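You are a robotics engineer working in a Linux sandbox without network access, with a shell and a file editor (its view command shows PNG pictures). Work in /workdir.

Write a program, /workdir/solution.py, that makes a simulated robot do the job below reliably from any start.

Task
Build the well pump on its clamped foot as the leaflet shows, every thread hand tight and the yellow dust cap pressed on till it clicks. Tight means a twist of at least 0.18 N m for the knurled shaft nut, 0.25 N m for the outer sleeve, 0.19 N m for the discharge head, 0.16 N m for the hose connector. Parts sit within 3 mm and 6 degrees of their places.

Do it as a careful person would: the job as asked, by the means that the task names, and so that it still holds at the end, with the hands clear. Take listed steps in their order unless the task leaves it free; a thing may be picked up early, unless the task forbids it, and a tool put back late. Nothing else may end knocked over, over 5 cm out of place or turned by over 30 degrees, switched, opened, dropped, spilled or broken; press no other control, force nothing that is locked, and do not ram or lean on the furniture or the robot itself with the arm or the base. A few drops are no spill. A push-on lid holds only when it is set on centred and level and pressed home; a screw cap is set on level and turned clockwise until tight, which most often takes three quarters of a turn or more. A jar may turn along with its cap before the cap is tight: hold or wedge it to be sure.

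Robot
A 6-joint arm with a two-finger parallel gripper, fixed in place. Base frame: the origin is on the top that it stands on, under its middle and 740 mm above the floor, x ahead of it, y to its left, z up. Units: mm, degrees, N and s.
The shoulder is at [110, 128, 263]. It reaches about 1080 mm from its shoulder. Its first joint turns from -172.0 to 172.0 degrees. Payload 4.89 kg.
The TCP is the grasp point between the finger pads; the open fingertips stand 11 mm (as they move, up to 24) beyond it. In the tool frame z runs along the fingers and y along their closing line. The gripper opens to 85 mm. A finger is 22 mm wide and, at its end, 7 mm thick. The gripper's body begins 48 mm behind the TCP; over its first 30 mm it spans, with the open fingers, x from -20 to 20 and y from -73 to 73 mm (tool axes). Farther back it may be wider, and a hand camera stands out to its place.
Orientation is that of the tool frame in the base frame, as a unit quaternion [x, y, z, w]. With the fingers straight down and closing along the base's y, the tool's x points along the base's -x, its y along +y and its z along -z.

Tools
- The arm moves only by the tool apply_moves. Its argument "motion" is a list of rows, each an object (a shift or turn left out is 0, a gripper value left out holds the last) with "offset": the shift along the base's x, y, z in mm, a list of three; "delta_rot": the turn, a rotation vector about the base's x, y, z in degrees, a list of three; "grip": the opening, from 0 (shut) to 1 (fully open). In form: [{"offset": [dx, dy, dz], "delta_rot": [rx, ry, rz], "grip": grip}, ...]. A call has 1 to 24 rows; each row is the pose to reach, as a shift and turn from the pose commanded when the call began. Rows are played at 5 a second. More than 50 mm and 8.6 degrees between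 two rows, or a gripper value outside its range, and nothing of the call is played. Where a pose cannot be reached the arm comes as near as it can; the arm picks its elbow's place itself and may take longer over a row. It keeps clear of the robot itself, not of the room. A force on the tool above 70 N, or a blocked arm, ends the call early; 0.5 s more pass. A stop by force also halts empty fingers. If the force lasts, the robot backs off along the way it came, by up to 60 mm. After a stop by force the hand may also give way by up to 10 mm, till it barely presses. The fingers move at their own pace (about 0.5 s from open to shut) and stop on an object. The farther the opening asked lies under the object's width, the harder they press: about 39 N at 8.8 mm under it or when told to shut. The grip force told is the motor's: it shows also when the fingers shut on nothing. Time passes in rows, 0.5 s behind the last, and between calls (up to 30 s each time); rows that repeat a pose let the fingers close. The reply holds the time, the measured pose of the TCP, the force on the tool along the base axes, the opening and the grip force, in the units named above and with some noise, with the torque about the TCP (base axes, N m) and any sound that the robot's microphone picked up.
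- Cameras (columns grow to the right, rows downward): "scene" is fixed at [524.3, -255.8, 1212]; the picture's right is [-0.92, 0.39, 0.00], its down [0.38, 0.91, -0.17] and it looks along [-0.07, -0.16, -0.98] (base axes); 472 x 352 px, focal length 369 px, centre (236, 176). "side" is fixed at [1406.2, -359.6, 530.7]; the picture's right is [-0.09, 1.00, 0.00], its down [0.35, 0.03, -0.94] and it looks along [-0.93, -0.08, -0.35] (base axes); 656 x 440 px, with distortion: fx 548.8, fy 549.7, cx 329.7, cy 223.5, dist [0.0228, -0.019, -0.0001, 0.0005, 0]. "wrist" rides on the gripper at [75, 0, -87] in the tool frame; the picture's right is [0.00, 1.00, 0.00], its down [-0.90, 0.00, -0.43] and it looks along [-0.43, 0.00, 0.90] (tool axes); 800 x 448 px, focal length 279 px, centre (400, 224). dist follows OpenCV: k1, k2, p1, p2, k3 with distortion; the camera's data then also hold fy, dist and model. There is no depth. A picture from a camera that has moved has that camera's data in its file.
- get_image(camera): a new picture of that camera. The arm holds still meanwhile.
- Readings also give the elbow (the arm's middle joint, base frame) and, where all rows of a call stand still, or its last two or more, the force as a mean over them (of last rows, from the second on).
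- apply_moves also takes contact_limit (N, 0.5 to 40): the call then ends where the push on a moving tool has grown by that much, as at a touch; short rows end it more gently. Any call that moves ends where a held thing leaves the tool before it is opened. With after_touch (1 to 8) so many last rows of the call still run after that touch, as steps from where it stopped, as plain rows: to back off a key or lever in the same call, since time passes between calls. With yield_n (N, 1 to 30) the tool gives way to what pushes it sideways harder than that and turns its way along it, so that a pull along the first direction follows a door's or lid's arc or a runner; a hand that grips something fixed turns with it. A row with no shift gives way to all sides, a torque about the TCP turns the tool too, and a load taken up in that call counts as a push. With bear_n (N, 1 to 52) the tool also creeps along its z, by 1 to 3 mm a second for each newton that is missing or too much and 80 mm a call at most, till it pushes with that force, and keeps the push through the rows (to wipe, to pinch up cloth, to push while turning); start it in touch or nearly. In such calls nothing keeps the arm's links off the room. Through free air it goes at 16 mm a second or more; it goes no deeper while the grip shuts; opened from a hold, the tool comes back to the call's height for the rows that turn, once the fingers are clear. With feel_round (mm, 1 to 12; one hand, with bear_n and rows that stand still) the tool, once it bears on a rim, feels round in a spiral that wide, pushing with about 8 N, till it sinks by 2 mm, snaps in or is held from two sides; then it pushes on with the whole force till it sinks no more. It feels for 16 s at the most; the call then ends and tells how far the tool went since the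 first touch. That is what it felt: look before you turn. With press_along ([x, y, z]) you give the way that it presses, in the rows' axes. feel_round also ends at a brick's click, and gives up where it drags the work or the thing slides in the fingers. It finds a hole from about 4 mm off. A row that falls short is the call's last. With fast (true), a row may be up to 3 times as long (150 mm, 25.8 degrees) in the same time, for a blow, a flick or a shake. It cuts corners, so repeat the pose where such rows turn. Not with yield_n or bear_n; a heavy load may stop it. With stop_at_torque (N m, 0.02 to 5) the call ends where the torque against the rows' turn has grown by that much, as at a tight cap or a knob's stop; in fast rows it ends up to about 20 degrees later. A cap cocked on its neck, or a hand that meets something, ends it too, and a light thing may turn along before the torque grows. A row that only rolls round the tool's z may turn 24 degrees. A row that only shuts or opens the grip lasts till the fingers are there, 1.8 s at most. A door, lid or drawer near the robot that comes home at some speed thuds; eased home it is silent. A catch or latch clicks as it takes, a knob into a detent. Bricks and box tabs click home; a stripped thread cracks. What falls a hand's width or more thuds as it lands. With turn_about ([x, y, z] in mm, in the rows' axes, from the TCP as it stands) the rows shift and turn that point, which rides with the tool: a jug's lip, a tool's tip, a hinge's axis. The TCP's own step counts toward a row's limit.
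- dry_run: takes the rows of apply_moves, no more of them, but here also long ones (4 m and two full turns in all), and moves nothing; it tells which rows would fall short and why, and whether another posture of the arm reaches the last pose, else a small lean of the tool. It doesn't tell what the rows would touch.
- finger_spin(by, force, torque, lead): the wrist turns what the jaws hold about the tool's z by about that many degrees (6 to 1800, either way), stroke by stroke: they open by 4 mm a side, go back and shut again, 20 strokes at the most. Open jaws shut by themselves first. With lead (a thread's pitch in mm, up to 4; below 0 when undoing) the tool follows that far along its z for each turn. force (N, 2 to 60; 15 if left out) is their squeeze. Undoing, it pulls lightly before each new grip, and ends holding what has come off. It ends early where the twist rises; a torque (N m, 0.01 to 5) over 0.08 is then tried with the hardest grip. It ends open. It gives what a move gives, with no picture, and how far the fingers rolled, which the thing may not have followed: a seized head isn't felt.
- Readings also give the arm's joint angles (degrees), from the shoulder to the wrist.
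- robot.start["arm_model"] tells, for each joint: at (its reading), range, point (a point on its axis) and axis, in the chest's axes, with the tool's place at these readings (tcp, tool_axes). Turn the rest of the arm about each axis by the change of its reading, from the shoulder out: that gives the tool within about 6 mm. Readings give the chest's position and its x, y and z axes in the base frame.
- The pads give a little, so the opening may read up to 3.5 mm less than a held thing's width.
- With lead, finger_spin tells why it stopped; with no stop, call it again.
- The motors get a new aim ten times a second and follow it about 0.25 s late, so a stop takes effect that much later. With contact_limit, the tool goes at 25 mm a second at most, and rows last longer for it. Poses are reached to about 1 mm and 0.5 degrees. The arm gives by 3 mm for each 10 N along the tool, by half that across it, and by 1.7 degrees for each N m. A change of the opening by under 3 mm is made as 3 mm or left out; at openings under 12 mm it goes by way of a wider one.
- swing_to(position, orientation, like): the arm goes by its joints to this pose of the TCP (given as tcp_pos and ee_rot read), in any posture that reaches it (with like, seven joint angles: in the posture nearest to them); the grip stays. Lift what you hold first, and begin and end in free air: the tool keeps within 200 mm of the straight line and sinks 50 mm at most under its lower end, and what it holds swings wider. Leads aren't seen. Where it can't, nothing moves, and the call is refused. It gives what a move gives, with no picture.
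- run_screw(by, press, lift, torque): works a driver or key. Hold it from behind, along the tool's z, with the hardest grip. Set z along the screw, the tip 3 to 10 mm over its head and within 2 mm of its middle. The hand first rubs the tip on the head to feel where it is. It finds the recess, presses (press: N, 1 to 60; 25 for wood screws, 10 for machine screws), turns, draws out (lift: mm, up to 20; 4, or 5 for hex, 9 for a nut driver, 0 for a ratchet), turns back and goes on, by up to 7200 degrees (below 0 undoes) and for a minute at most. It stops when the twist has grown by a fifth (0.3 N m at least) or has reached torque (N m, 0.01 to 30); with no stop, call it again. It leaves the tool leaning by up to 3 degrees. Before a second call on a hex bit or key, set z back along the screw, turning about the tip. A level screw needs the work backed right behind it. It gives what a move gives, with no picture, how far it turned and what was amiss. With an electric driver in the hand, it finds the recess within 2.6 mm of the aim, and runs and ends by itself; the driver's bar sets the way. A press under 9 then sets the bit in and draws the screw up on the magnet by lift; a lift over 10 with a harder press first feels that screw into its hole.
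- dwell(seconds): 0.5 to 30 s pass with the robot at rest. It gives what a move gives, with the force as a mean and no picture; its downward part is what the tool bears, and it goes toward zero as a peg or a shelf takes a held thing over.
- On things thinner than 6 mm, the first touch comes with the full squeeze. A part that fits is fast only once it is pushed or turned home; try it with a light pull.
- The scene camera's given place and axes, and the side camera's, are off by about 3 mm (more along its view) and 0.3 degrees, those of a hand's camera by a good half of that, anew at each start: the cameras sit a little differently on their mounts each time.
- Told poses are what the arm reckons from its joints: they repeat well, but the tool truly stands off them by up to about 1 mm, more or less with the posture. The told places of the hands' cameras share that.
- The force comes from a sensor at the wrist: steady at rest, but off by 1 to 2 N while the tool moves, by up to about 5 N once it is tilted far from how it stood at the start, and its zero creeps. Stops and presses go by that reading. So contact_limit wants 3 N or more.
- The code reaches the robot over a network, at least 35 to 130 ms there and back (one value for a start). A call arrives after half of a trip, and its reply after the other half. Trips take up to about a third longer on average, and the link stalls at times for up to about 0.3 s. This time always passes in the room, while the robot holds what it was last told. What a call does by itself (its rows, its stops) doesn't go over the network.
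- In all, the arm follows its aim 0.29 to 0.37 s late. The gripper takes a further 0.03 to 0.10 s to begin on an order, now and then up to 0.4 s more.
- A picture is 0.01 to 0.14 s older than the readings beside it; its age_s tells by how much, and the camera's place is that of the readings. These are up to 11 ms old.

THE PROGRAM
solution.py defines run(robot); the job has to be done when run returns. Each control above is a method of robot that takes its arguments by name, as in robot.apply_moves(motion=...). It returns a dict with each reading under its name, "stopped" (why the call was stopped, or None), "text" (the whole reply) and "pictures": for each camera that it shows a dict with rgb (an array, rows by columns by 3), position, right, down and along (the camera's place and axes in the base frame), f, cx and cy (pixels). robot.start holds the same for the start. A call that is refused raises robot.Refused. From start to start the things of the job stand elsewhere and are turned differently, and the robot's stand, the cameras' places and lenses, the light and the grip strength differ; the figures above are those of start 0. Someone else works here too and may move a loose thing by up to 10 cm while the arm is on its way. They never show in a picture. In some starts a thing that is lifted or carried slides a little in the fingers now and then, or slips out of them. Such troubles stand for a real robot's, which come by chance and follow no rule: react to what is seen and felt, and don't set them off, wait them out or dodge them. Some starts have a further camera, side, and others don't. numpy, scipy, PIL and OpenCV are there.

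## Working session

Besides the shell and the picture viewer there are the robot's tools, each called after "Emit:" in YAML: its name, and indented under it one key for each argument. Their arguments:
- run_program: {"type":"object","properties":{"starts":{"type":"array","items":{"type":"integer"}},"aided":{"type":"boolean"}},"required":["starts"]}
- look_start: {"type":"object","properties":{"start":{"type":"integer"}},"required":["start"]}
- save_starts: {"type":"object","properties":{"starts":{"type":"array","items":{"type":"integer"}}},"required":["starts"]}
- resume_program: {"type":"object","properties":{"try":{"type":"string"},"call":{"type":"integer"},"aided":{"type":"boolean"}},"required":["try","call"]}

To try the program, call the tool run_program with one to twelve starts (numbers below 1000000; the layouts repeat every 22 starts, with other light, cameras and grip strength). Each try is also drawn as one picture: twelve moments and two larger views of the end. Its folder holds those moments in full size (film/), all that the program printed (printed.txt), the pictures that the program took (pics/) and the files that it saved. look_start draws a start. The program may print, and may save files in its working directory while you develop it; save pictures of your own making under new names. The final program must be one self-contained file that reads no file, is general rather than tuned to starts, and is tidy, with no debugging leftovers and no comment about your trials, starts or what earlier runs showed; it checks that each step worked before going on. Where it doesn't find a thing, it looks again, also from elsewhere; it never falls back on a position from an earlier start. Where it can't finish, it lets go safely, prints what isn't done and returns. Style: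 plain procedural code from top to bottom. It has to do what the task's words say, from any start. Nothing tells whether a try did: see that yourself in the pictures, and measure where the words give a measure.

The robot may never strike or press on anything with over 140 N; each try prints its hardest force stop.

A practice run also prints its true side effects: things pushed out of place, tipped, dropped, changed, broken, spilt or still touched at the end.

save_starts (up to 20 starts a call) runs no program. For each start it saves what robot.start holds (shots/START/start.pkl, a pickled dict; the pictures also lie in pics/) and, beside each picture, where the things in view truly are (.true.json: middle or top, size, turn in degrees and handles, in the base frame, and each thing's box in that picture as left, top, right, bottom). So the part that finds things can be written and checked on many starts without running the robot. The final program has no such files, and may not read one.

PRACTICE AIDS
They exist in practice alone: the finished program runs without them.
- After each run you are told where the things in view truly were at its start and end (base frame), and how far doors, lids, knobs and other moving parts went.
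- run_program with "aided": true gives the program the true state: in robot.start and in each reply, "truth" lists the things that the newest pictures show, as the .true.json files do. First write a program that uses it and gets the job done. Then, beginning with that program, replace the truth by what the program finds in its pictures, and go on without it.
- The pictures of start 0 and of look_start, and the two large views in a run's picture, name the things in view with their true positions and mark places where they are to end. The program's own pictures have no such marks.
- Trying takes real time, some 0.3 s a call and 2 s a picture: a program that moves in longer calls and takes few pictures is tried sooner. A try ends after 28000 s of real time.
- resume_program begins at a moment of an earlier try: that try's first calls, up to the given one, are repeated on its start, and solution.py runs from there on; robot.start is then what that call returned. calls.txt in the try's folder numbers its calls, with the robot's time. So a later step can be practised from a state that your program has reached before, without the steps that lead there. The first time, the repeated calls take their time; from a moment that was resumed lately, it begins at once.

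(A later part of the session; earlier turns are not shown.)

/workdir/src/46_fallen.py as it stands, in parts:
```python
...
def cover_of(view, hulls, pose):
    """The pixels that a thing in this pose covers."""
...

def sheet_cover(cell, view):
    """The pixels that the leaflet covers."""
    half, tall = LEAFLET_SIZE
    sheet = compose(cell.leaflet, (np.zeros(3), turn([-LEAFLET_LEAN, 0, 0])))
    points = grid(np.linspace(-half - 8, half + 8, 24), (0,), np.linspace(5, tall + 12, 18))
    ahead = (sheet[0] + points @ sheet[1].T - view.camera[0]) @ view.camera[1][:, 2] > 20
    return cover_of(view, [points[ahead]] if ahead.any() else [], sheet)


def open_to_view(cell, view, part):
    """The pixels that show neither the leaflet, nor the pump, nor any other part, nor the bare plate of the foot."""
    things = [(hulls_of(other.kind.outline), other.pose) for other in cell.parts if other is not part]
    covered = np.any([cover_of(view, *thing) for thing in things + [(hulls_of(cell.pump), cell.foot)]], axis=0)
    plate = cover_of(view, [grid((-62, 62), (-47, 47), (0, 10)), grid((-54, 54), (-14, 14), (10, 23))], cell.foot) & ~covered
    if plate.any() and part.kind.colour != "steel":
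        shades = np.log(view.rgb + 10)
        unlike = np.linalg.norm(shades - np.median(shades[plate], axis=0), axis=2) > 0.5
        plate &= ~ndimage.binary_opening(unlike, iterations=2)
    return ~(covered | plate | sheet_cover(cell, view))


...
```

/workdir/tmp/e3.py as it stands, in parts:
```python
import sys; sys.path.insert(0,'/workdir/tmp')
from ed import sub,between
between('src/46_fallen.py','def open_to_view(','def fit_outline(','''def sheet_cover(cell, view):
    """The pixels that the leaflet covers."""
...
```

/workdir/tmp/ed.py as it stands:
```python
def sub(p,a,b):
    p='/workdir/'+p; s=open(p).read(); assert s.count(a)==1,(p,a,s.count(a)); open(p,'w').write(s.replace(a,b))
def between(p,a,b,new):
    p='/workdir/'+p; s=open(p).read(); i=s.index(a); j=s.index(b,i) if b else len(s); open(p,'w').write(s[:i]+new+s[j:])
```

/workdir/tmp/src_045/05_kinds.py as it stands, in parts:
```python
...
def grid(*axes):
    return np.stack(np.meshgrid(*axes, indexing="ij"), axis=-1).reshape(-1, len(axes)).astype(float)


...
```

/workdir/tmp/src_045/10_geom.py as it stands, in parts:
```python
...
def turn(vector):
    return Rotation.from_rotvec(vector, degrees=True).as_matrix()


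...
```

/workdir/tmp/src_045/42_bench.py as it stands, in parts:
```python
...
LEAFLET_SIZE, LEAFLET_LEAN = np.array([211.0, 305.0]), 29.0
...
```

```bash
cd /workdir && cat src/55_handle.py
```

```text
# ---------------------------------------------------------------- picking up and putting down

def held_pose(cell):
    return compose(cell.tool, cell.held.in_hand)


def tool_for(part, pose):
    return compose(pose, inverse(part.in_hand))


def holding(cell):
    return cell.held is not None and abs(cell.gap - cell.held.width) < 4


def approach(cell, grasps):
    """Bring the open hand over the best of these grasps that the arm gets to, and give that grasp; None if there is none."""
    for grasp in grasps[:10]:
        log('PICK', grasp.pose[0], grasp.yaw, grasp.lean, grasp.score)  #DBG
        if travel(cell, grasp.above, grasp.gap, [grasp.pose]):
            return grasp
        cell.missed.append(grasp.pose)
    return None


def pick_up(cell, part, grasp):
    """From over a grasp, grip the part and lift it a little. False if that failed."""
    if grasp is None:
        return False
    log('  picking', part.kind.name, part.pose[0])  #DBG
    if feel_toward(cell, grasp.pose, 6):
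        set_gap(cell, max(0, grasp.narrowest - 12))
        if grasp.narrowest - 3.5 < cell.gap < grasp.width + 3.5 and (not stands(part) or note_grip(cell, part, grasp)):
            part.in_hand = compose(inverse(cell.tool), part.pose)
            part.width, part.open_gap, part.lean = cell.gap, grasp.gap, grasp.lean
            cell.held = part
            play(cell, way_out(cell))
            return holding(cell)
        brief(cell, 'bad grip')  #DBG
        set_gap(cell, grasp.gap)
    cell.missed.append(grasp.pose)
    glide(cell, grasp.above, step=20)
    return False


def note_grip(cell, part, grasp):
    """See how an upright part sits in the shut fingers. False if it doesn't show there."""
    view = snap(cell)
    seen, share = fit_rim(view, part.pose, part.kind.rim)
    shift, closing = seen[0] - part.pose[0], cell.tool[1][:, 1]
    log('  grip', shift @ turn(UP * grasp.yaw), share, cell.gap, cell.reply['finger_force'], 'y', (seen[0] - cell.tool[0]) @ closing)  #DBG
    true_in_hand(cell, part, view, 'grip')  #DBG
    if grasp.lean > -15:
        shift = closing * (shift @ closing)
    yaw = corner_bearing(view, seen[0] + UP * 10, 5.6) if part.kind is IMPELLER else 0
    part.pose = standing_at(*(part.pose[0] + shift)[:2], yaw)
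    return share > 0.2


def release(cell):
    part, cell.held = cell.held, None
    set_gap(cell, part.open_gap)


def room_for(cell, poses):
    """How well the hand can bring the held part to all these poses and open there; under 1 if it can't."""
    part = cell.held
    tools = [tool_for(part, pose) for pose in poses]
    room = min(room_at(tool, hand_balls(part.open_gap), all_solids(cell, part)) for tool in tools)
    return room if room < 1 else min(room, 15) + 12 - abs(arm_joints(tools[0])[5]) / 15


def free_places(cell, part):
    """Bare places on the mat within easy reach, the roomiest first."""
    places, on_mat = cell.mat
    room = np.min([distance_to(places + UP * z, solid) for solid in all_solids(cell, part) for z in (10, 120)], axis=0)
    merit = np.minimum(room, 170) + 400 * on_mat - np.abs(np.linalg.norm((places - SHOULDER)[:, :2], axis=1) - 540) / 6
    merit -= np.linalg.norm(places - cell.foot[0], axis=1) / 8 + 3 * np.maximum(0, np.abs(bearing((places - SHOULDER).T)) - 70)
    return places[np.argsort(-merit)][:12]


def put_down(cell, poses_at):
    """Set the held part on a bare place, in the best of the poses that poses_at gives for that place."""
    part = cell.held
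    for place in free_places(cell, part):
        merit, pose = max([(room_for(cell, (pose, shifted(pose, UP * 40))), pose) for pose in poses_at(place)],
                          key=lambda entry: entry[0], default=(0, None))
        if merit > 4 and travel(cell, tool_for(part, shifted(pose, UP * 30)), then=[tool_for(part, pose)]):
            log('PUT', place, merit, 'tilt', np.degrees(np.arccos(np.clip(pose[1][2, 2], -1, 1))))  #DBG
            feel_toward(cell, tool_for(part, shifted(pose, -UP * 12)), 5)
            part.pose = pose
            part.settled = part.settled and (stands(part) or part.kind is SLEEVE)
            release(cell)
            back = -cell.aim[1][:, 2] if cell.aim[1][2, 2] > -0.75 else UP
            glide(cell, shifted(cell.aim, back * 50), step=20)
            return True
        if not holding(cell):
            return False
    return False


def resting_poses(part, place, lean):
    """The poses in which a held part touches the mat at this place, with the hand at this lean."""
    poses = []
    for yaw in range(0, 360, 15):
        axes = hand_rotation(yaw, lean) @ part.in_hand[1]
        lowest = np.min(part_balls(part.kind)[:, :3] @ axes[2])
        poses.append((place - axes[:, 2] * [1, 1, 0] * part.kind.height / 2 - UP * lowest, axes))
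    return poses


def tilt_to_lose(part):
    """How far to turn a part toward upright at one go: all the way, or till it lies if the hand can't lean that much."""
    tilt = tilt_of(part)
    return tilt if tilt <= part.kind.steepest + 66 else tilt - 105


def raising_grasps(cell, part, yaws):
    """Grasps of a lying or fallen part from its upper end, with which the hand can turn it toward upright."""
    tilt = tilt_to_lose(part)
    leans = [lean for lean in range(-70, 36, 5) if lean <= part.kind.steepest - tilt + 1]
    return grasp_options(cell, part, sorted(leans, key=lambda lean: abs(lean + tilt / 2))[:7], yaws)


def handy_poses(cell, poses):
    """Those of the held part's poses from which it can be stood up best."""
    trials = [SimpleNamespace(kind=cell.held.kind, pose=pose, settled=True) for pose in poses]
    if stands(trials[0]):
        return poses
    merits = [max([grasp.score for grasp in raising_grasps(cell, trial, (bearing(trial.pose[1][:, 2]),))], default=-20)
              for trial in trials]
    return [pose for pose, merit in zip(poses, merits) if merit > max(max(merits) - 6, -20)]


def put_back(cell):
    """Set the held part down on the mat the way up that it was."""
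    part = cell.held
    return (put_down(cell, lambda place: handy_poses(cell, resting_poses(part, place, part.lean)))
            or holding(cell) and put_down(cell, lambda place: resting_poses(part, place, part.lean)))


def put_upright(cell):
    """Set the held part down as nearly upright as the hand can; a flat part falls the rest of the way."""
    part = cell.held
    upright = wrap(np.degrees(np.arctan2(-part.in_hand[1][0, 2], -part.in_hand[1][2, 2])) - 90) + 90
    ideal = upright - tilt_of(part) + tilt_to_lose(part)
    leans = [ideal] if part.kind is SLEEVE else sorted({min(ideal, lean) for lean in (60, 55, 50, 45)}, reverse=True)
    return any(holding(cell) and put_down(cell, lambda place: resting_poses(part, place, lean)) for lean in leans)


def move_aside(cell, part):
    """Take a part with any grasp that has room and set it down on a bare place."""
    return pick_up(cell, part, approach(cell, moving_grasps(cell, part, (3, -1, -6)))) and put_back(cell)


def stand_up(cell, part):
    """Turn a lying or fallen part toward upright, or first lay it where the hand can get at its upper end."""
    yaws = ALL_YAWS if is_flat(part) else (bearing(part.pose[1][:, 2]),)
    grasp = approach(cell, raising_grasps(cell, part, yaws)) if part.settled or part.kind is not SLEEVE else None
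    if grasp is None:
        return move_aside(cell, part)
    return pick_up(cell, part, grasp) and put_upright(cell)


def will_be_boxed_in(cell, part):
    """Whether the pump, grown as it will have by a part's turn, leaves the hand no good room to grip it."""
    before = cell.steps[:[step.kind.name for step in cell.steps].index(part.kind.name)]
    grown = [section for step in before for section in sections_of(step)]
    if np.linalg.norm((middle_of(part) - cell.foot[0])[:2]) > 260 or not grown:
        return False
    solids = fixed_solids(cell) + [cylinder(cell.foot, *section) for section in grown]
    top = bearing(part.pose[1][:, 2])
    for lean, yaw in grid((0, -15, 15, -30, 30, -45, 45), ALL_YAWS if is_flat(part) else (top, top + 180)):
        pose, width = grasp_pose(part, yaw, lean)
        if all(room_at(shifted(pose, UP * lift), hand_balls(width + 14), solids) > 6 for lift in (0, 45, 150)):
            return False
    return True


def make_room(cell):
    """Move those parts away from the pump that could no longer be got at later, the big ones first. False if that failed."""
    for part in sorted(cell.parts, key=lambda part: -bulk_of(part.kind)):
        if will_be_boxed_in(cell, part) and moving_grasps(cell, part, (-6,)):
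            log('EARLY', part.kind.name, middle_of(part))  #DBG
            if not (inspect(cell, part, []) if part.settled else examine(cell, part)):
                return False
            grasp = approach(cell, moving_grasps(cell, part, (3, -1)))
            if grasp is not None and not (pick_up(cell, part, grasp) and put_back(cell)):
                return False
    return True


def fetch(cell, step):
    """Pick up a part for this step, held as the step needs it. False if things aren't as they were last seen."""
    for _ in range(8):
        if not any(part.kind is step.kind for part in cell.parts) and not (cell.surveyed and search_for(cell, step.kind)):
            return False
        parts = sorted([part for part in cell.parts if part.kind is step.kind],
                       key=lambda part: np.linalg.norm(part.pose[0] - cell.foot[0]))
        choices = ((part, grasp_options(cell, part, step.leans, ALL_YAWS)) for part in parts if stands(part))
        part, grasps = next((choice for choice in choices if choice[1]), (parts[0], []))
        if not part.settled and not examine(cell, part):
            forget(cell, part)
            continue
        if part.settled and not inspect(cell, part, [grasp.yaw for grasp in grasps[:1]]):
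            return False
        if cell.doubt and not cell.surveyed:
            return False
        if not stands(part):
            if not stand_up(cell, part):
                return False
            continue
        yaws = [grasp.yaw for grasp in grasps[:1]]
        grasp = (approach(cell, grasp_options(cell, part, step.leans, yaws))
                 or approach(cell, grasp_options(cell, part, step.leans, ALL_YAWS)))
        if grasp is not None:
            return pick_up(cell, part, grasp)
        if not move_aside(cell, part):
            return False
    return False
```

```bash
cd /workdir && cat src/60_fit.py
```

```text
# ---------------------------------------------------------------- fitting the parts

def pump_top(cell):
    return max(stretch[2] for stretch in cell.pump)


def on_axis(cell, height, axes):
    return cell.foot[0] + UP * height, axes


def bring_over(cell, step):
    """Hold the part over the pump, on its axis. False if it didn't get there."""
    part, hover = cell.held, pump_top(cell) + 16
    part.aim = max([cell.foot[1] @ turn(UP * spin) for spin in range(0, 360, 60 if step.kind is IMPELLER else 15)],
                   key=lambda axes: room_for(cell, [on_axis(cell, height, axes) for height in (step.seat, hover)]))
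    goal = tool_for(part, on_axis(cell, hover, part.aim))
    return travel(cell, goal) and glide(cell, goal) and holding(cell)


def lower_to(cell, height, limit, slack):
    """Lower the held part to about this height, feeling round for the way in where it catches."""
    for _ in range(4):
        before = held_pose(cell)[0][2]
        feel_toward(cell, shifted(cell.aim, UP * (height - 4 - compose(cell.aim, cell.held.in_hand)[0][2])), limit)
        if holding(cell) and held_pose(cell)[0][2] > height + slack:
            play(cell, [cell.aim] * 2, bear_n=8, feel_round=2.5, press_along=[0, 0, -1])
            brief(cell, 'felt round')  #DBG
        if not holding(cell) or held_pose(cell)[0][2] < height + slack or before - held_pose(cell)[0][2] < 1:
            break
    return holding(cell) and held_pose(cell)[0][2] < height + slack


def rise(cell, margin=18):
    """Go straight up till the fingertips, and what they hold, are above the pump."""
    for _ in range(3):
        balls = moved_balls(carried_balls(cell.gap, cell.held), cell.aim)
        lacking = pump_top(cell) + margin - np.min(balls[:, 2] - balls[:, 3])
        if glide(cell, shifted(cell.aim, UP * max(0, lacking)), step=25):
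            return


def leave_on_pump(cell, step):
    forget(cell, cell.held)
    release(cell)
    cell.pump = cell.pump + sections_of(step)


def strike_from_pump(cell, part):
    cell.pump = cell.pump[:-len(part.kind.outline)]


def reach_for(cell, part, height):
    """Bring the open fingers round a part that is on the pump with its lower end at this height."""
    goal = tool_for(part, on_axis(cell, height, part.aim))
    if np.linalg.norm(goal[0] - cell.aim[0]) > 12 or abs(cell.gap - part.open_gap) > 12:
        rise(cell)
        glide(cell, shifted(goal, UP * (cell.aim[0][2] - goal[0][2])), part.open_gap)
        feel_toward(cell, goal, 8)
    else:
        glide(cell, goal, part.open_gap)


def take_back(cell, part):
    """Grip the part between the fingers, which didn't sit right, to lift it off the pump again."""
    set_gap(cell, max(0, part.width - 12))
    cell.held = part
    if not holding(cell):
        cell.held = None
        raise Unfinished(f"the {part.kind.name} doesn't sit right and can't be taken off")
    strike_from_pump(cell, part)
    cell.parts.append(part)


def feel_top(cell, step, margin=18):
    """How far above its due height the fingertips, on either side of the pump's axis, meet the part fitted last."""
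    lean = -30 if step.leans is ASLANT else 0
    axes = hand_rotation(bearing(cell.aim[1][:, 1]) - 90, lean)
    tips = axes @ [-11 if lean else 0, 0, fingertip(step.feeler)]
    cell.due = cell.foot[0] + UP * (step.seat + step.kind.height) - tips, axes
    rise(cell, margin)
    glide(cell, shifted(cell.due, UP * (pump_top(cell) + margin - step.seat - step.kind.height)), step.feeler, step=20)
    feel_toward(cell, shifted(cell.due, -UP * 5), 4)
    log('  top', proud(cell))  #DBG
    return proud(cell)


def proud(cell):
    return cell.tool[0][2] - cell.due[0][2]


def press(cell, most):
    """Push straight down, step by step, up to this force or till something clicks in."""
    clicks = cell.clicks
    for _ in range(70):
        if cell.force[2] > most or cell.clicks > clicks:
            break
        play(cell, [shifted(cell.aim, -UP * np.clip((most - cell.force[2]) / 15, 0.8, 2.5))])
    log('  pressed', proud(cell), cell.force, cell.clicks)  #DBG


def set_on(cell, step):
    """Bring the held part down onto the pump as far as it goes, and let go of it there. False if it isn't on."""
    cell.clicks = 0
    arrived = bring_over(cell, step)
    if not (arrived and lower_to(cell, step.entered, step.push, step.slack)):
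        may_be_threaded = arrived and step.finish is screw_home and held_pose(cell)[0][2] < step.entered + 12
        return (may_be_threaded or not holding(cell)) and over_pump(cell) and sits_as_set_on(cell, step)
    if step.finish is press_home:
        feel_toward(cell, shifted(cell.aim, UP * (step.seat - 3 - held_pose(cell)[0][2])), 25)
        brief(cell, 'pushed')  #DBG
        cell.foot = shifted(cell.foot, np.clip(held_pose(cell)[0] - cell.foot[0], -1.5, 1.5) * [0.35, 0.35, 0])
    leave_on_pump(cell, step)
    return True


def over_pump(cell):
    return cell.foot is not None and np.linalg.norm((cell.tool[0] - cell.foot[0])[:2]) < 60


def sits_as_set_on(cell, step):
    """Let go of a part that slid in the fingers or out of them over the pump, and feel whether it sits right all the same."""
    part = cell.held
    log('LOST OVER PUMP', holding(cell), part.kind.name)  #DBG
    leave_on_pump(cell, step)
    height = step.seat + feel_top(cell, step, 22 + part.kind.height)
    if height < step.seat - (1.2 if step.kind is CAP else 3.3):
        cell.dropped.add(part.kind.name)
        strike_from_pump(cell, part)
        return False
    if height > step.entered + step.slack:
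        reach_for(cell, part, height)
        take_back(cell, part)
        return False
    return True


def press_home(cell, step, part):
    """Press a part that is tight on the shaft to its seat with the fingertips. One that stays proud is taken off."""
    feel_top(cell, step)
    press(cell, 35)
    if proud(cell) > 0.6:
        press(cell, 55)
    height = step.seat + proud(cell)
    if height < step.seat + 1.5:
        return True
    reach_for(cell, part, height)
    take_back(cell, part)
    return False


def twist_reading(cell, count):
    """The mean clockwise twist that the hand gives, as the wrist reads it."""
    readings = []
    for _ in range(count):
        readings.append(cell.reply["ft_torque"][2])
        note(cell, cell.robot.dwell(seconds=0.5))
    return np.mean(readings)


def tighten(cell, width, twist):
    """Grip hard and turn clockwise, degree by degree, up to this twist or till the fingers slip. Gives the twist reached."""
    open_gap, zero = cell.gap, twist_reading(cell, 8)
    set_gap(cell, max(0, width - 14))
    readings = []
    while len(readings) < 40 and sum(readings[-3:]) < 3 * twist and max(readings, default=0) < twist + 0.2:
        play(cell, [(cell.aim[0], turn(-UP * (0.6 if len(readings) < 3 else 1.3)) @ cell.aim[1])])
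        readings.append(cell.reply["ft_torque"][2] - zero)
    reached = np.mean(readings[-15:]) if len(readings) == 40 else max(np.mean(readings[-3:]), readings[-1] - 0.15)
    log('  twist', np.array(readings), reached, zero, cell.gap)  #DBG
    set_gap(cell, open_gap)
    return reached


def spin(cell, by, **options):
    """Turn what the fingers are round, stroke by stroke. Gives how many turns they rolled."""
    note(cell, cell.robot.finger_spin(by=by, **options))
    cell.aim = cell.tool
    brief(cell, 'spin')  #DBG
    return abs(cell.reply.get("fingers rolled", by)) / 360


def run_down(cell, step, part, height):
    """Spin a threaded part down from this height till it resists."""
    left = (height - step.seat) / step.pitch
    while left > -1.5:
        reach_for(cell, part, step.seat + max(0, left) * step.pitch)
        left -= max(0.2, spin(cell, 360 if left < 2 else 720, lead=step.pitch, torque=step.spin, force=15))
        if cell.reply["stopped"]:
            break
    reach_for(cell, part, step.seat + max(0, left) * step.pitch)


def screw_home(cell, step, part):
    """Run a threaded part down and make it hand tight. One that jams is undone and taken off."""
    height = step.entered
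    for _ in range(3):
        run_down(cell, step, part, height)
        on_flats = step.kind is CONNECTOR and go_to_flats(cell, step)
        tight = tighten(cell, 32 if on_flats else part.width, step.twist) >= step.least + 0.015
        height = step.seat + feel_top(cell, step)
        if tight and height < step.seat + 2.2:
            return True
        if tight:
            break
    reach_for(cell, part, height)
    spin(cell, -min(1800, 360 * (max(0, step.entered - height) / step.pitch + 1)), lead=-step.pitch, force=40)
    take_back(cell, part)
    return False


def go_to_flats(cell, step):
    """Bring the open fingers beside two flats of the connector's hexagon. False if they stay at its barb."""
    barb, gap, yaw = cell.aim, cell.gap, bearing(cell.aim[1][:, 1]) - 90
    rise(cell)
    view = look_from(cell, cell.foot[0] + UP * (pump_top(cell) + 160), (yaw, yaw - 30, yaw + 30), (-25, -10))
    grip = barb
    if view is not None:
        corner = corner_bearing(view, cell.foot[0] + UP * (step.seat + 20), 17.3, (1, 0, -1))
        log('  flats', corner); tru(cell, CONNECTOR.name)  #DBG
        grip, gap = (cell.foot[0] + UP * (step.seat + 11 + fingertip(32)), hand_rotation(yaw + wrap(corner - yaw, 60))), 52
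    if travel(cell, shifted(grip, UP * 50), gap):
        feel_toward(cell, grip, 8)
    return view is not None


def snap_home(cell, step, part):
    """Press the cap on till it clicks. If it doesn't, it is taken off."""
    feel_top(cell, step)
    press(cell, 25 if cell.clicks else 56)
    height = step.seat + proud(cell)
    if cell.clicks and height < step.seat + 2:
        return True
    reach_for(cell, part, height)
    take_back(cell, part)
    return False


# ---------------------------------------------------------------- the job

def step_for(kind, seat, leans, feeler, finish=None, **more):
    """One step of the leaflet.

    seat: the height of the fitted part's lower end; entered, slack: how low it goes freely, and how much may lack
    leans: how the hand may lean as it carries the part; push: the force that counts as touching down
    feeler: the opening at which the fingertips meet the part's top; finish: what brings it home once it is set on
    pitch, spin: its thread, and the twist that ends running it down; twist, least: the twist aimed at and the one asked
    """
    usual = dict(entered=seat, slack={None: 2, press_home: 6, screw_home: 4.5, snap_home: 2}[finish], push=6)
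    return SimpleNamespace(kind=kind, seat=seat, leans=leans, feeler=feeler, finish=finish, **{**usual, **more})


ASLANT, STRAIGHT = (-25, -35, -45), (0,)
STAGES = [(step_for(IMPELLER, 57 + 17 * stage, ASLANT, 20, press_home, entered=128, push=12),
           step_for(BOWL, 54 + 17 * stage, ASLANT, 36)) for stage in range(4)]
STEPS = [step_for(RING, 22, ASLANT, 56),
         *[step for stage in STAGES for step in stage],
         step_for(SPIDER, 122, ASLANT, 44),
         step_for(BUSH, 124.5, ASLANT, 13, press_home, entered=129, push=10),
         step_for(NUT, 142, STRAIGHT, 12, screw_home, entered=150.5, pitch=1.25, spin=0.2, twist=0.27, least=0.18),
         step_for(SLEEVE, 44, STRAIGHT, 50, screw_home, entered=50, pitch=1.5, spin=0.35, twist=0.4, least=0.25),
         step_for(HEAD, 158.7, STRAIGHT, 28, screw_home, entered=163, push=8, pitch=1.5, spin=0.25, twist=0.3, least=0.19),
         step_for(POPPET, 173.5, STRAIGHT, 0, push=12),
         step_for(CONNECTOR, 186, STRAIGHT, 12, screw_home, entered=191, pitch=1.5, spin=0.15, twist=0.29, least=0.16),
         step_for(CAP, 214.5, STRAIGHT, 0, snap_home, entered=216)]


def fit(cell, step):
    """Fit the held part. False if it isn't in its place."""
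    part = cell.held
    return set_on(cell, step) and (step.finish is None or step.finish(cell, step, part))


def clear_hand(cell):
    """After something didn't work: lift the hand and set down what it holds. True if all parts' places are still known."""
    if holding(cell) and over_pump(cell):
        rise(cell)
    if holding(cell) and put_back(cell):
        return True
    if holding(cell):
        raise Unfinished(f"there is no place to set the {cell.held.kind.name} down")
    if cell.held is not None:
        log('LOST', cell.held.kind.name)  #DBG
        cell.dropped.add(cell.held.kind.name)
        forget(cell, cell.held)
        release(cell)
    if over_pump(cell):
        rise(cell)
    set_gap(cell, 85)
    return False


def carry_out(cell, step):
    cell.surveyed = False
    for attempt in range(10):
        cell.doubt = False
        if (attempt > 0 or make_room(cell)) and fetch(cell, step) and fit(cell, step):
            rise(cell)
            return
        log('RETRY')  #DBG
        if attempt >= 2:
            cell.dropped.add(step.kind.name)
        if not clear_hand(cell):
            take_stock(cell, widely=attempt >= 3)
            cell.surveyed = True
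    raise Unfinished(f"the {step.kind.name} couldn't be fitted")


def stand_clear(cell):
    """Let go, on the bench if something is still held, and lift the hand away."""
    if holding(cell) and over_pump(cell):
        rise(cell)
        glide(cell, shifted(cell.aim, unit((SHOULDER - cell.aim[0]) * [1, 1, 0]) * 150))
    if holding(cell) and not put_back(cell):
        feel_toward(cell, shifted(cell.aim, -UP * cell.aim[0][2]), 5)
    cell.held = None
    set_gap(cell, min(85, cell.gap + 14))
    if over_pump(cell):
        rise(cell)
    glide(cell, raised(cell.aim, 400))


def run(robot):
    cell = open_cell(robot)
    try:
        look_round(cell)
        take_stock(cell)
        while cell.steps:
            carry_out(cell, cell.steps[0])
            cell.steps.pop(0)
            save_state(cell)  #DBG
        print("The pump is built.")
    except (Unfinished, robot.Refused, ValueError) as reason:
        import traceback; traceback.print_exc(file=__import__('sys').stdout)  #DBG
        print(f"Stopped: {reason}. Not fitted:", ", ".join(step.kind.name for step in cell.steps))
    stand_clear(cell)
    print(' ' * 3000)  #DBG
```

```bash
cd /workdir && cat tmp/cmpleaf.py && cat tmp/vlook.py && cat ex/plain.py && cat sm && cat pr
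```

```text
import sys,glob,pickle,copy,numpy as np,cv2
from types import SimpleNamespace as NS
from multiprocessing import Pool
def load(d):
    g={}
    exec(''.join(l for f in sorted(glob.glob(d+'/*.py')) for l in open(f) if '#DBG' not in l),g); return g
A,B=load(sys.argv[1]),load('src')
lim=float(sys.argv[2])
def looks(p):
    out=[];f=open(p,'rb')
    while True:
        try: out.append(pickle.load(f))
        except EOFError: return out
def leaf(l):
    (c,R),h=l['scenery'][1]; return c-R@[0,255,225],R
def near(l):
    c,R=leaf(l); q=(l['middle']-c)@R; return abs(q[0])<290 and q[1]>-lim
def job(p):
    out=[]
    for n,l in enumerate(looks(p)):
        if 'pump' not in l or len(l['views'])<2 or len(l['scenery'])!=2 or not near(l) or len(out)>5: continue
        if ('145' in p or '146' in p) and n>3: continue
        res=[]
        for g in (A,B):
            K={k.name:k for k in g['KINDS']}
            part=NS(kind=K[l['name']],pose=l['pose'])
            cell=NS(parts=[NS(kind=K[a],pose=b) for a,b in l['others']],foot=l['foot'],pump=l['pump'],leaflet=leaf(l))
            V=[NS(**{**vars(v),'rgb':v.rgb.astype(np.float32)}) for v in l['views']]
            part.pose,m=g['fit_outline'](cell,V,part)
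            res.append((g['middle_of'](part),g['tilt_of'](part),m))
        d=np.linalg.norm(res[0][0]-res[1][0])
        out.append('%s %d %s r%.0f | %s %.0f %.2f | %s %.0f %.2f %s'%(p.split('/')[1],n,l['name'].split()[-1],np.linalg.norm((l['middle']-l['foot'][0])[:2]),res[0][0].round(),res[0][1],res[0][2],res[1][0].round(),res[1][1],res[1][2],'<<<' if d>2 else ''))
    return out
with Pool(2) as P:
    for o in P.imap(job,sorted(glob.glob('runs/03[6-9]*/looks.pkl')+glob.glob('runs/04*/looks.pkl'))):
        for s in o: print(s,flush=True)
import sys,glob,pickle,numpy as np,cv2
from types import SimpleNamespace as NS
exec(''.join(l for f in sorted(glob.glob('src/*.py')) for l in open(f) if '#DBG' not in l))
def looks(p):
    out=[];f=open(p,'rb')
    while True:
        try: out.append(pickle.load(f))
        except EOFError: return out
def leaf(l):
    (c,R),h=l['scenery'][1]; return c-R@[0,255,225],R
rows=[]
for arg in sys.argv[1:]:
    run,n=arg.split(':'); l=looks('runs/%s/looks.pkl'%run)[int(n)]
    K={k.name:k for k in KINDS}
    part=NS(kind=K[l['name']],pose=l['pose'])
    cell=NS(parts=[NS(kind=K[a],pose=b) for a,b in l['others']],foot=l['foot'],pump=l['pump'],leaflet=leaf(l))
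    V=[NS(**{**vars(v),'rgb':v.rgb.astype(np.float32)}) for v in l['views']]
    part.pose,m=fit_outline(cell,V,part); print(arg,middle_of(part).round(1),round(tilt_of(part)),round(m,2))
    a,b=[],[]
    for v in V:
        c=close_up(v,middle_of(part),1.5*bulk_of(part.kind)+8)
        im=cv2.resize(np.clip(c.rgb*1.2,0,255).astype(np.uint8),(282,282),interpolation=cv2.INTER_CUBIC)
        for mask,col in ((patch_of(c,part.kind)&c.open,(255,255,0)),(cover_of(c,hulls_of(part.kind.outline),part.pose),(255,0,0))):
            cs,_=cv2.findContours(cv2.resize(mask.astype(np.uint8),(282,282),interpolation=cv2.INTER_NEAREST),cv2.RETR_LIST,cv2.CHAIN_APPROX_NONE)
            cv2.drawContours(im,cs,-1,col,1)
        a.append(im)
    a+=[np.zeros_like(a[0])]*(4-len(a))
    rows.append(np.hstack(a))
cv2.imwrite('tmp/vlook.png',np.vstack(rows)[...,::-1])

#!/bin/bash
# summary of a batch: sm 039
for d in runs/$1_start*; do f=$d/printed.txt
echo "${d#runs/}: retries $(grep -c RETRY $f) lost $(grep LOST $f | awk '{printf $NF" "}') early $(grep EARLY $f | awk '{printf $3" "}') | $(grep -E 'Stopped|built|Error' $f | cut -c1-70)"; done
#!/bin/bash
# print a run's log, shortened: pr 029_start1 [width]
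cat runs/$1/printed.txt | sed -e "s/{'bear_n': 8, 'feel_round'.*//; s/it sank and bears again, or is held from two sides/SANK/; s/the tool went since the first touch/went/; s/{'contact_limit': \([0-9]*\)}/L\1/; s/the twist at the wrist rose to the torque asked for/TWIST/" | grep -v '^ *$' | cut -c1-${2:-150}
```

```bash
cd /workdir && cp -r src tmp/src_046pre && cat > tmp/e1.py <<'E'
import sys; sys.path.insert(0,'/workdir/tmp')
from ed import *
between('src/46_fallen.py','def sheet_cover(cell, view):','def open_to_view','''def leaflet_cover(cell, view):
    """The pixels that the leaflet and its stand cover."""
    half, tall = LEAFLET_SIZE
    sheet = grid(np.linspace(-half - 8, half + 8, 24), (0,), np.linspace(5, tall + 12, 18)) @ turn([-LEAFLET_LEAN, 0, 0]).T
    points = np.vstack([sheet, sheet * [1, 1, 0]])
    ahead = (cell.leaflet[0] + points @ cell.leaflet[1].T - view.camera[0]) @ view.camera[1][:, 2] > 20
    return cover_of(view, [points[ahead]] if ahead.any() else [], cell.leaflet)


''')
sub('src/46_fallen.py','sheet_cover(cell, view))','leaflet_cover(cell, view))')
E
cat tmp/ed.py; python3 tmp/e1.py; sed -n 45,75p src/46_fallen.py
```

```text
def sub(p,a,b):
    p='/workdir/'+p; s=open(p).read(); assert s.count(a)==1,(p,a,s.count(a)); open(p,'w').write(s.replace(a,b))
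def between(p,a,b,new):
    p='/workdir/'+p; s=open(p).read(); i=s.index(a); j=s.index(b,i) if b else len(s); open(p,'w').write(s[:i]+new+s[j:])
        cv2.fillConvexPoly(mask, cv2.convexHull((pixels * 16).astype(np.int32)), 1, shift=4)
    return mask > 0


def leaflet_cover(cell, view):
    """The pixels that the leaflet and its stand cover."""
    half, tall = LEAFLET_SIZE
    sheet = grid(np.linspace(-half - 8, half + 8, 24), (0,), np.linspace(5, tall + 12, 18)) @ turn([-LEAFLET_LEAN, 0, 0]).T
    points = np.vstack([sheet, sheet * [1, 1, 0]])
    ahead = (cell.leaflet[0] + points @ cell.leaflet[1].T - view.camera[0]) @ view.camera[1][:, 2] > 20
    return cover_of(view, [points[ahead]] if ahead.any() else [], cell.leaflet)


def open_to_view(cell, view, part):
    """The pixels that show neither the leaflet, nor the pump, nor any other part, nor the bare plate of the foot."""
    things = [(hulls_of(other.kind.outline), other.pose) for other in cell.parts if other is not part]
    covered = np.any([cover_of(view, *thing) for thing in things + [(hulls_of(cell.pump), cell.foot)]], axis=0)
    plate = cover_of(view, [grid((-62, 62), (-47, 47), (0, 10)), grid((-54, 54), (-14, 14), (10, 23))], cell.foot) & ~covered
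    if plate.any() and part.kind.colour != "steel":
        shades = np.log(view.rgb + 10)
        unlike = np.linalg.norm(shades - np.median(shades[plate], axis=0), axis=2) > 0.5
        plate &= ~ndimage.binary_opening(unlike, iterations=2)
    return ~(covered | plate | leaflet_cover(cell, view))


def fit_outline(cell, views, part):
    """The pose near a part's rough one in which it covers its colour in all these views, and how well it does."""
    kind, rough, hulls = part.kind, middle_of(part), hulls_of(part.kind.outline)
    spots = rough * [1, 1, 0] + grid(np.arange(-36, 37, 3), np.arange(-36, 37, 3), np.arange(5, 15 + bulk_of(kind), 3))
    depths = 0
    for view in views:
```

```bash
cd /workdir && timeout 560 python3 tmp/cmpleaf.py tmp/src_046pre 70
```

```text
036_start21 10 spider r195 | [ 592. -276.    6.] 1 0.92 | [ 592. -276.    6.] 1 0.92 
036_start3 6 sleeve r458 | [ 396. -861.   74.] 125 0.00 | [ 387. -853.   73.] 132 0.00 <<<
036_start3 10 sleeve r458 | [ 393. -859.   88.] 120 0.00 | [ 412. -881.   59.] 118 0.00 <<<
036_start3 14 sleeve r455 | [ 400. -866.   65.] 111 0.00 | [ 390. -856.   58.] 64 0.00 <<<
036_start3 18 sleeve r459 | [ 391. -857.   73.] 113 0.00 | [ 399. -866.   82.] 125 0.00 <<<
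036_start3 23 sleeve r459 | [ 395. -860.   89.] 118 0.00 | [ 408. -876.   63.] 119 0.00 <<<
036_start3 27 sleeve r453 | [ 387. -849.   65.] 4 0.38 | [ 401. -866.   88.] 129 0.00 <<<
037_start21 30 ring r231 | [ 570. -344.   29.] 89 0.85 | [ 572. -344.   29.] 89 0.85 <<<
038_start114 2 bush r293 | [ 102. -641.   11.] 72 0.86 | [ 102. -641.   11.] 72 0.86 
038_start114 3 bush r297 | [ 103. -641.   11.] 72 0.85 | [ 103. -641.   11.] 72 0.88 
038_start114 4 bush r304 | [ 103. -641.   11.] 74 0.84 | [ 103. -641.   11.] 74 0.86 
038_start114 5 bush r313 | [ 103. -641.   11.] 74 0.87 | [ 103. -641.   11.] 74 0.89 
038_start114 6 bush r292 | [ 103. -641.   11.] 72 0.85 | [ 103. -641.   11.] 72 0.85 
038_start114 7 bush r293 | [ 103. -641.   11.] 72 0.85 | [ 103. -641.   11.] 73 0.86 
039_start131 1 spider r185 | [ 591. -267.    6.] 180 0.92 | [ 591. -267.    6.] 180 0.92 
045_start1 11 head r283 | [ 285. -538.   18.] 178 0.95 | [ 286. -538.   19.] 178 0.94 
045_start1 12 head r269 | [ 285. -538.   18.] 178 0.95 | [ 285. -538.   18.] 178 0.95 
045_start1 13 head r290 | [ 285. -539.   18.] 179 0.94 | [ 285. -539.   18.] 179 0.94 
045_start1 14 head r316 | [ 285. -539.   18.] 180 0.95 | [ 285. -538.   18.] 180 0.95 
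045_start1 15 head r269 | [ 286. -538.   18.] 178 0.95 | [ 285. -538.   18.] 178 0.94 
045_start1 16 head r290 | [ 285. -539.   18.] 180 0.94 | [ 285. -538.   18.] 179 0.94 
045_start10 7 impeller r321 | [ 217. -392.   24.] 128 0.76 | [ 238. -368.   16.] 144 0.00 <<<
045_start10 8 impeller r288 | [ 208. -401.   20.] 59 0.80 | [ 231. -379.   23.] 79 0.00 <<<
045_start10 9 impeller r263 | [ 217. -385.   21.] 105 0.00 | [ 250. -352.   19.] 44 0.00 <<<
045_start10 10 impeller r268 | [ 258. -354.    5.] 0 0.00 | [ 258. -354.    5.] 0 0.00 
045_start10 11 impeller r321 | [ 216. -393.   22.] 127 0.75 | [ 242. -366.   28.] 136 0.00 <<<
045_start10 12 impeller r288 | [ 205. -402.   20.] 119 0.78 | [ 231. -379.   23.] 79 0.00 <<<
045_start13 9 connector r164 | [ 180. -523.   17.] 97 0.77 | [ 180. -523.   17.] 97 0.77 
045_start17 6 cap r193 | [ 620. -262.    9.] 180 0.85 | [ 620. -262.    9.] 180 0.85 
045_start4 4 head r199 | [  99. -430.   18.] 180 0.93 | [  99. -430.   18.] 180 0.93 
```

```bash
cd /workdir && ./mk < ex/plain.py && python3 -c "import ast;ast.parse(open('solution.py').read())" && tail -5 solution.py
```

```text
    pickle.dump(dict(tag='ex',name=part.kind.name,truth=None,middle=middle_of(part),top=None,views=[SimpleNamespace(**{k:(v.astype(np.float16) if k=='rgb' else v) for k,v in vars(w).items() if k!='tints'}) for w in views],pose=part.pose,others=[(o.kind.name,o.pose) for o in cell.parts if o is not part],foot=cell.foot,scenery=cell.scenery,pump=cell.pump),open('looks.pkl','ab'))
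def tru_near(cell,part):
    for t in getattr(cell,'truth',[]):
        if t['name']==part.kind.name and np.linalg.norm((t['centre']-middle_of(part))[:2])<30: log('   truth',t['centre'],t['tilt'])
```

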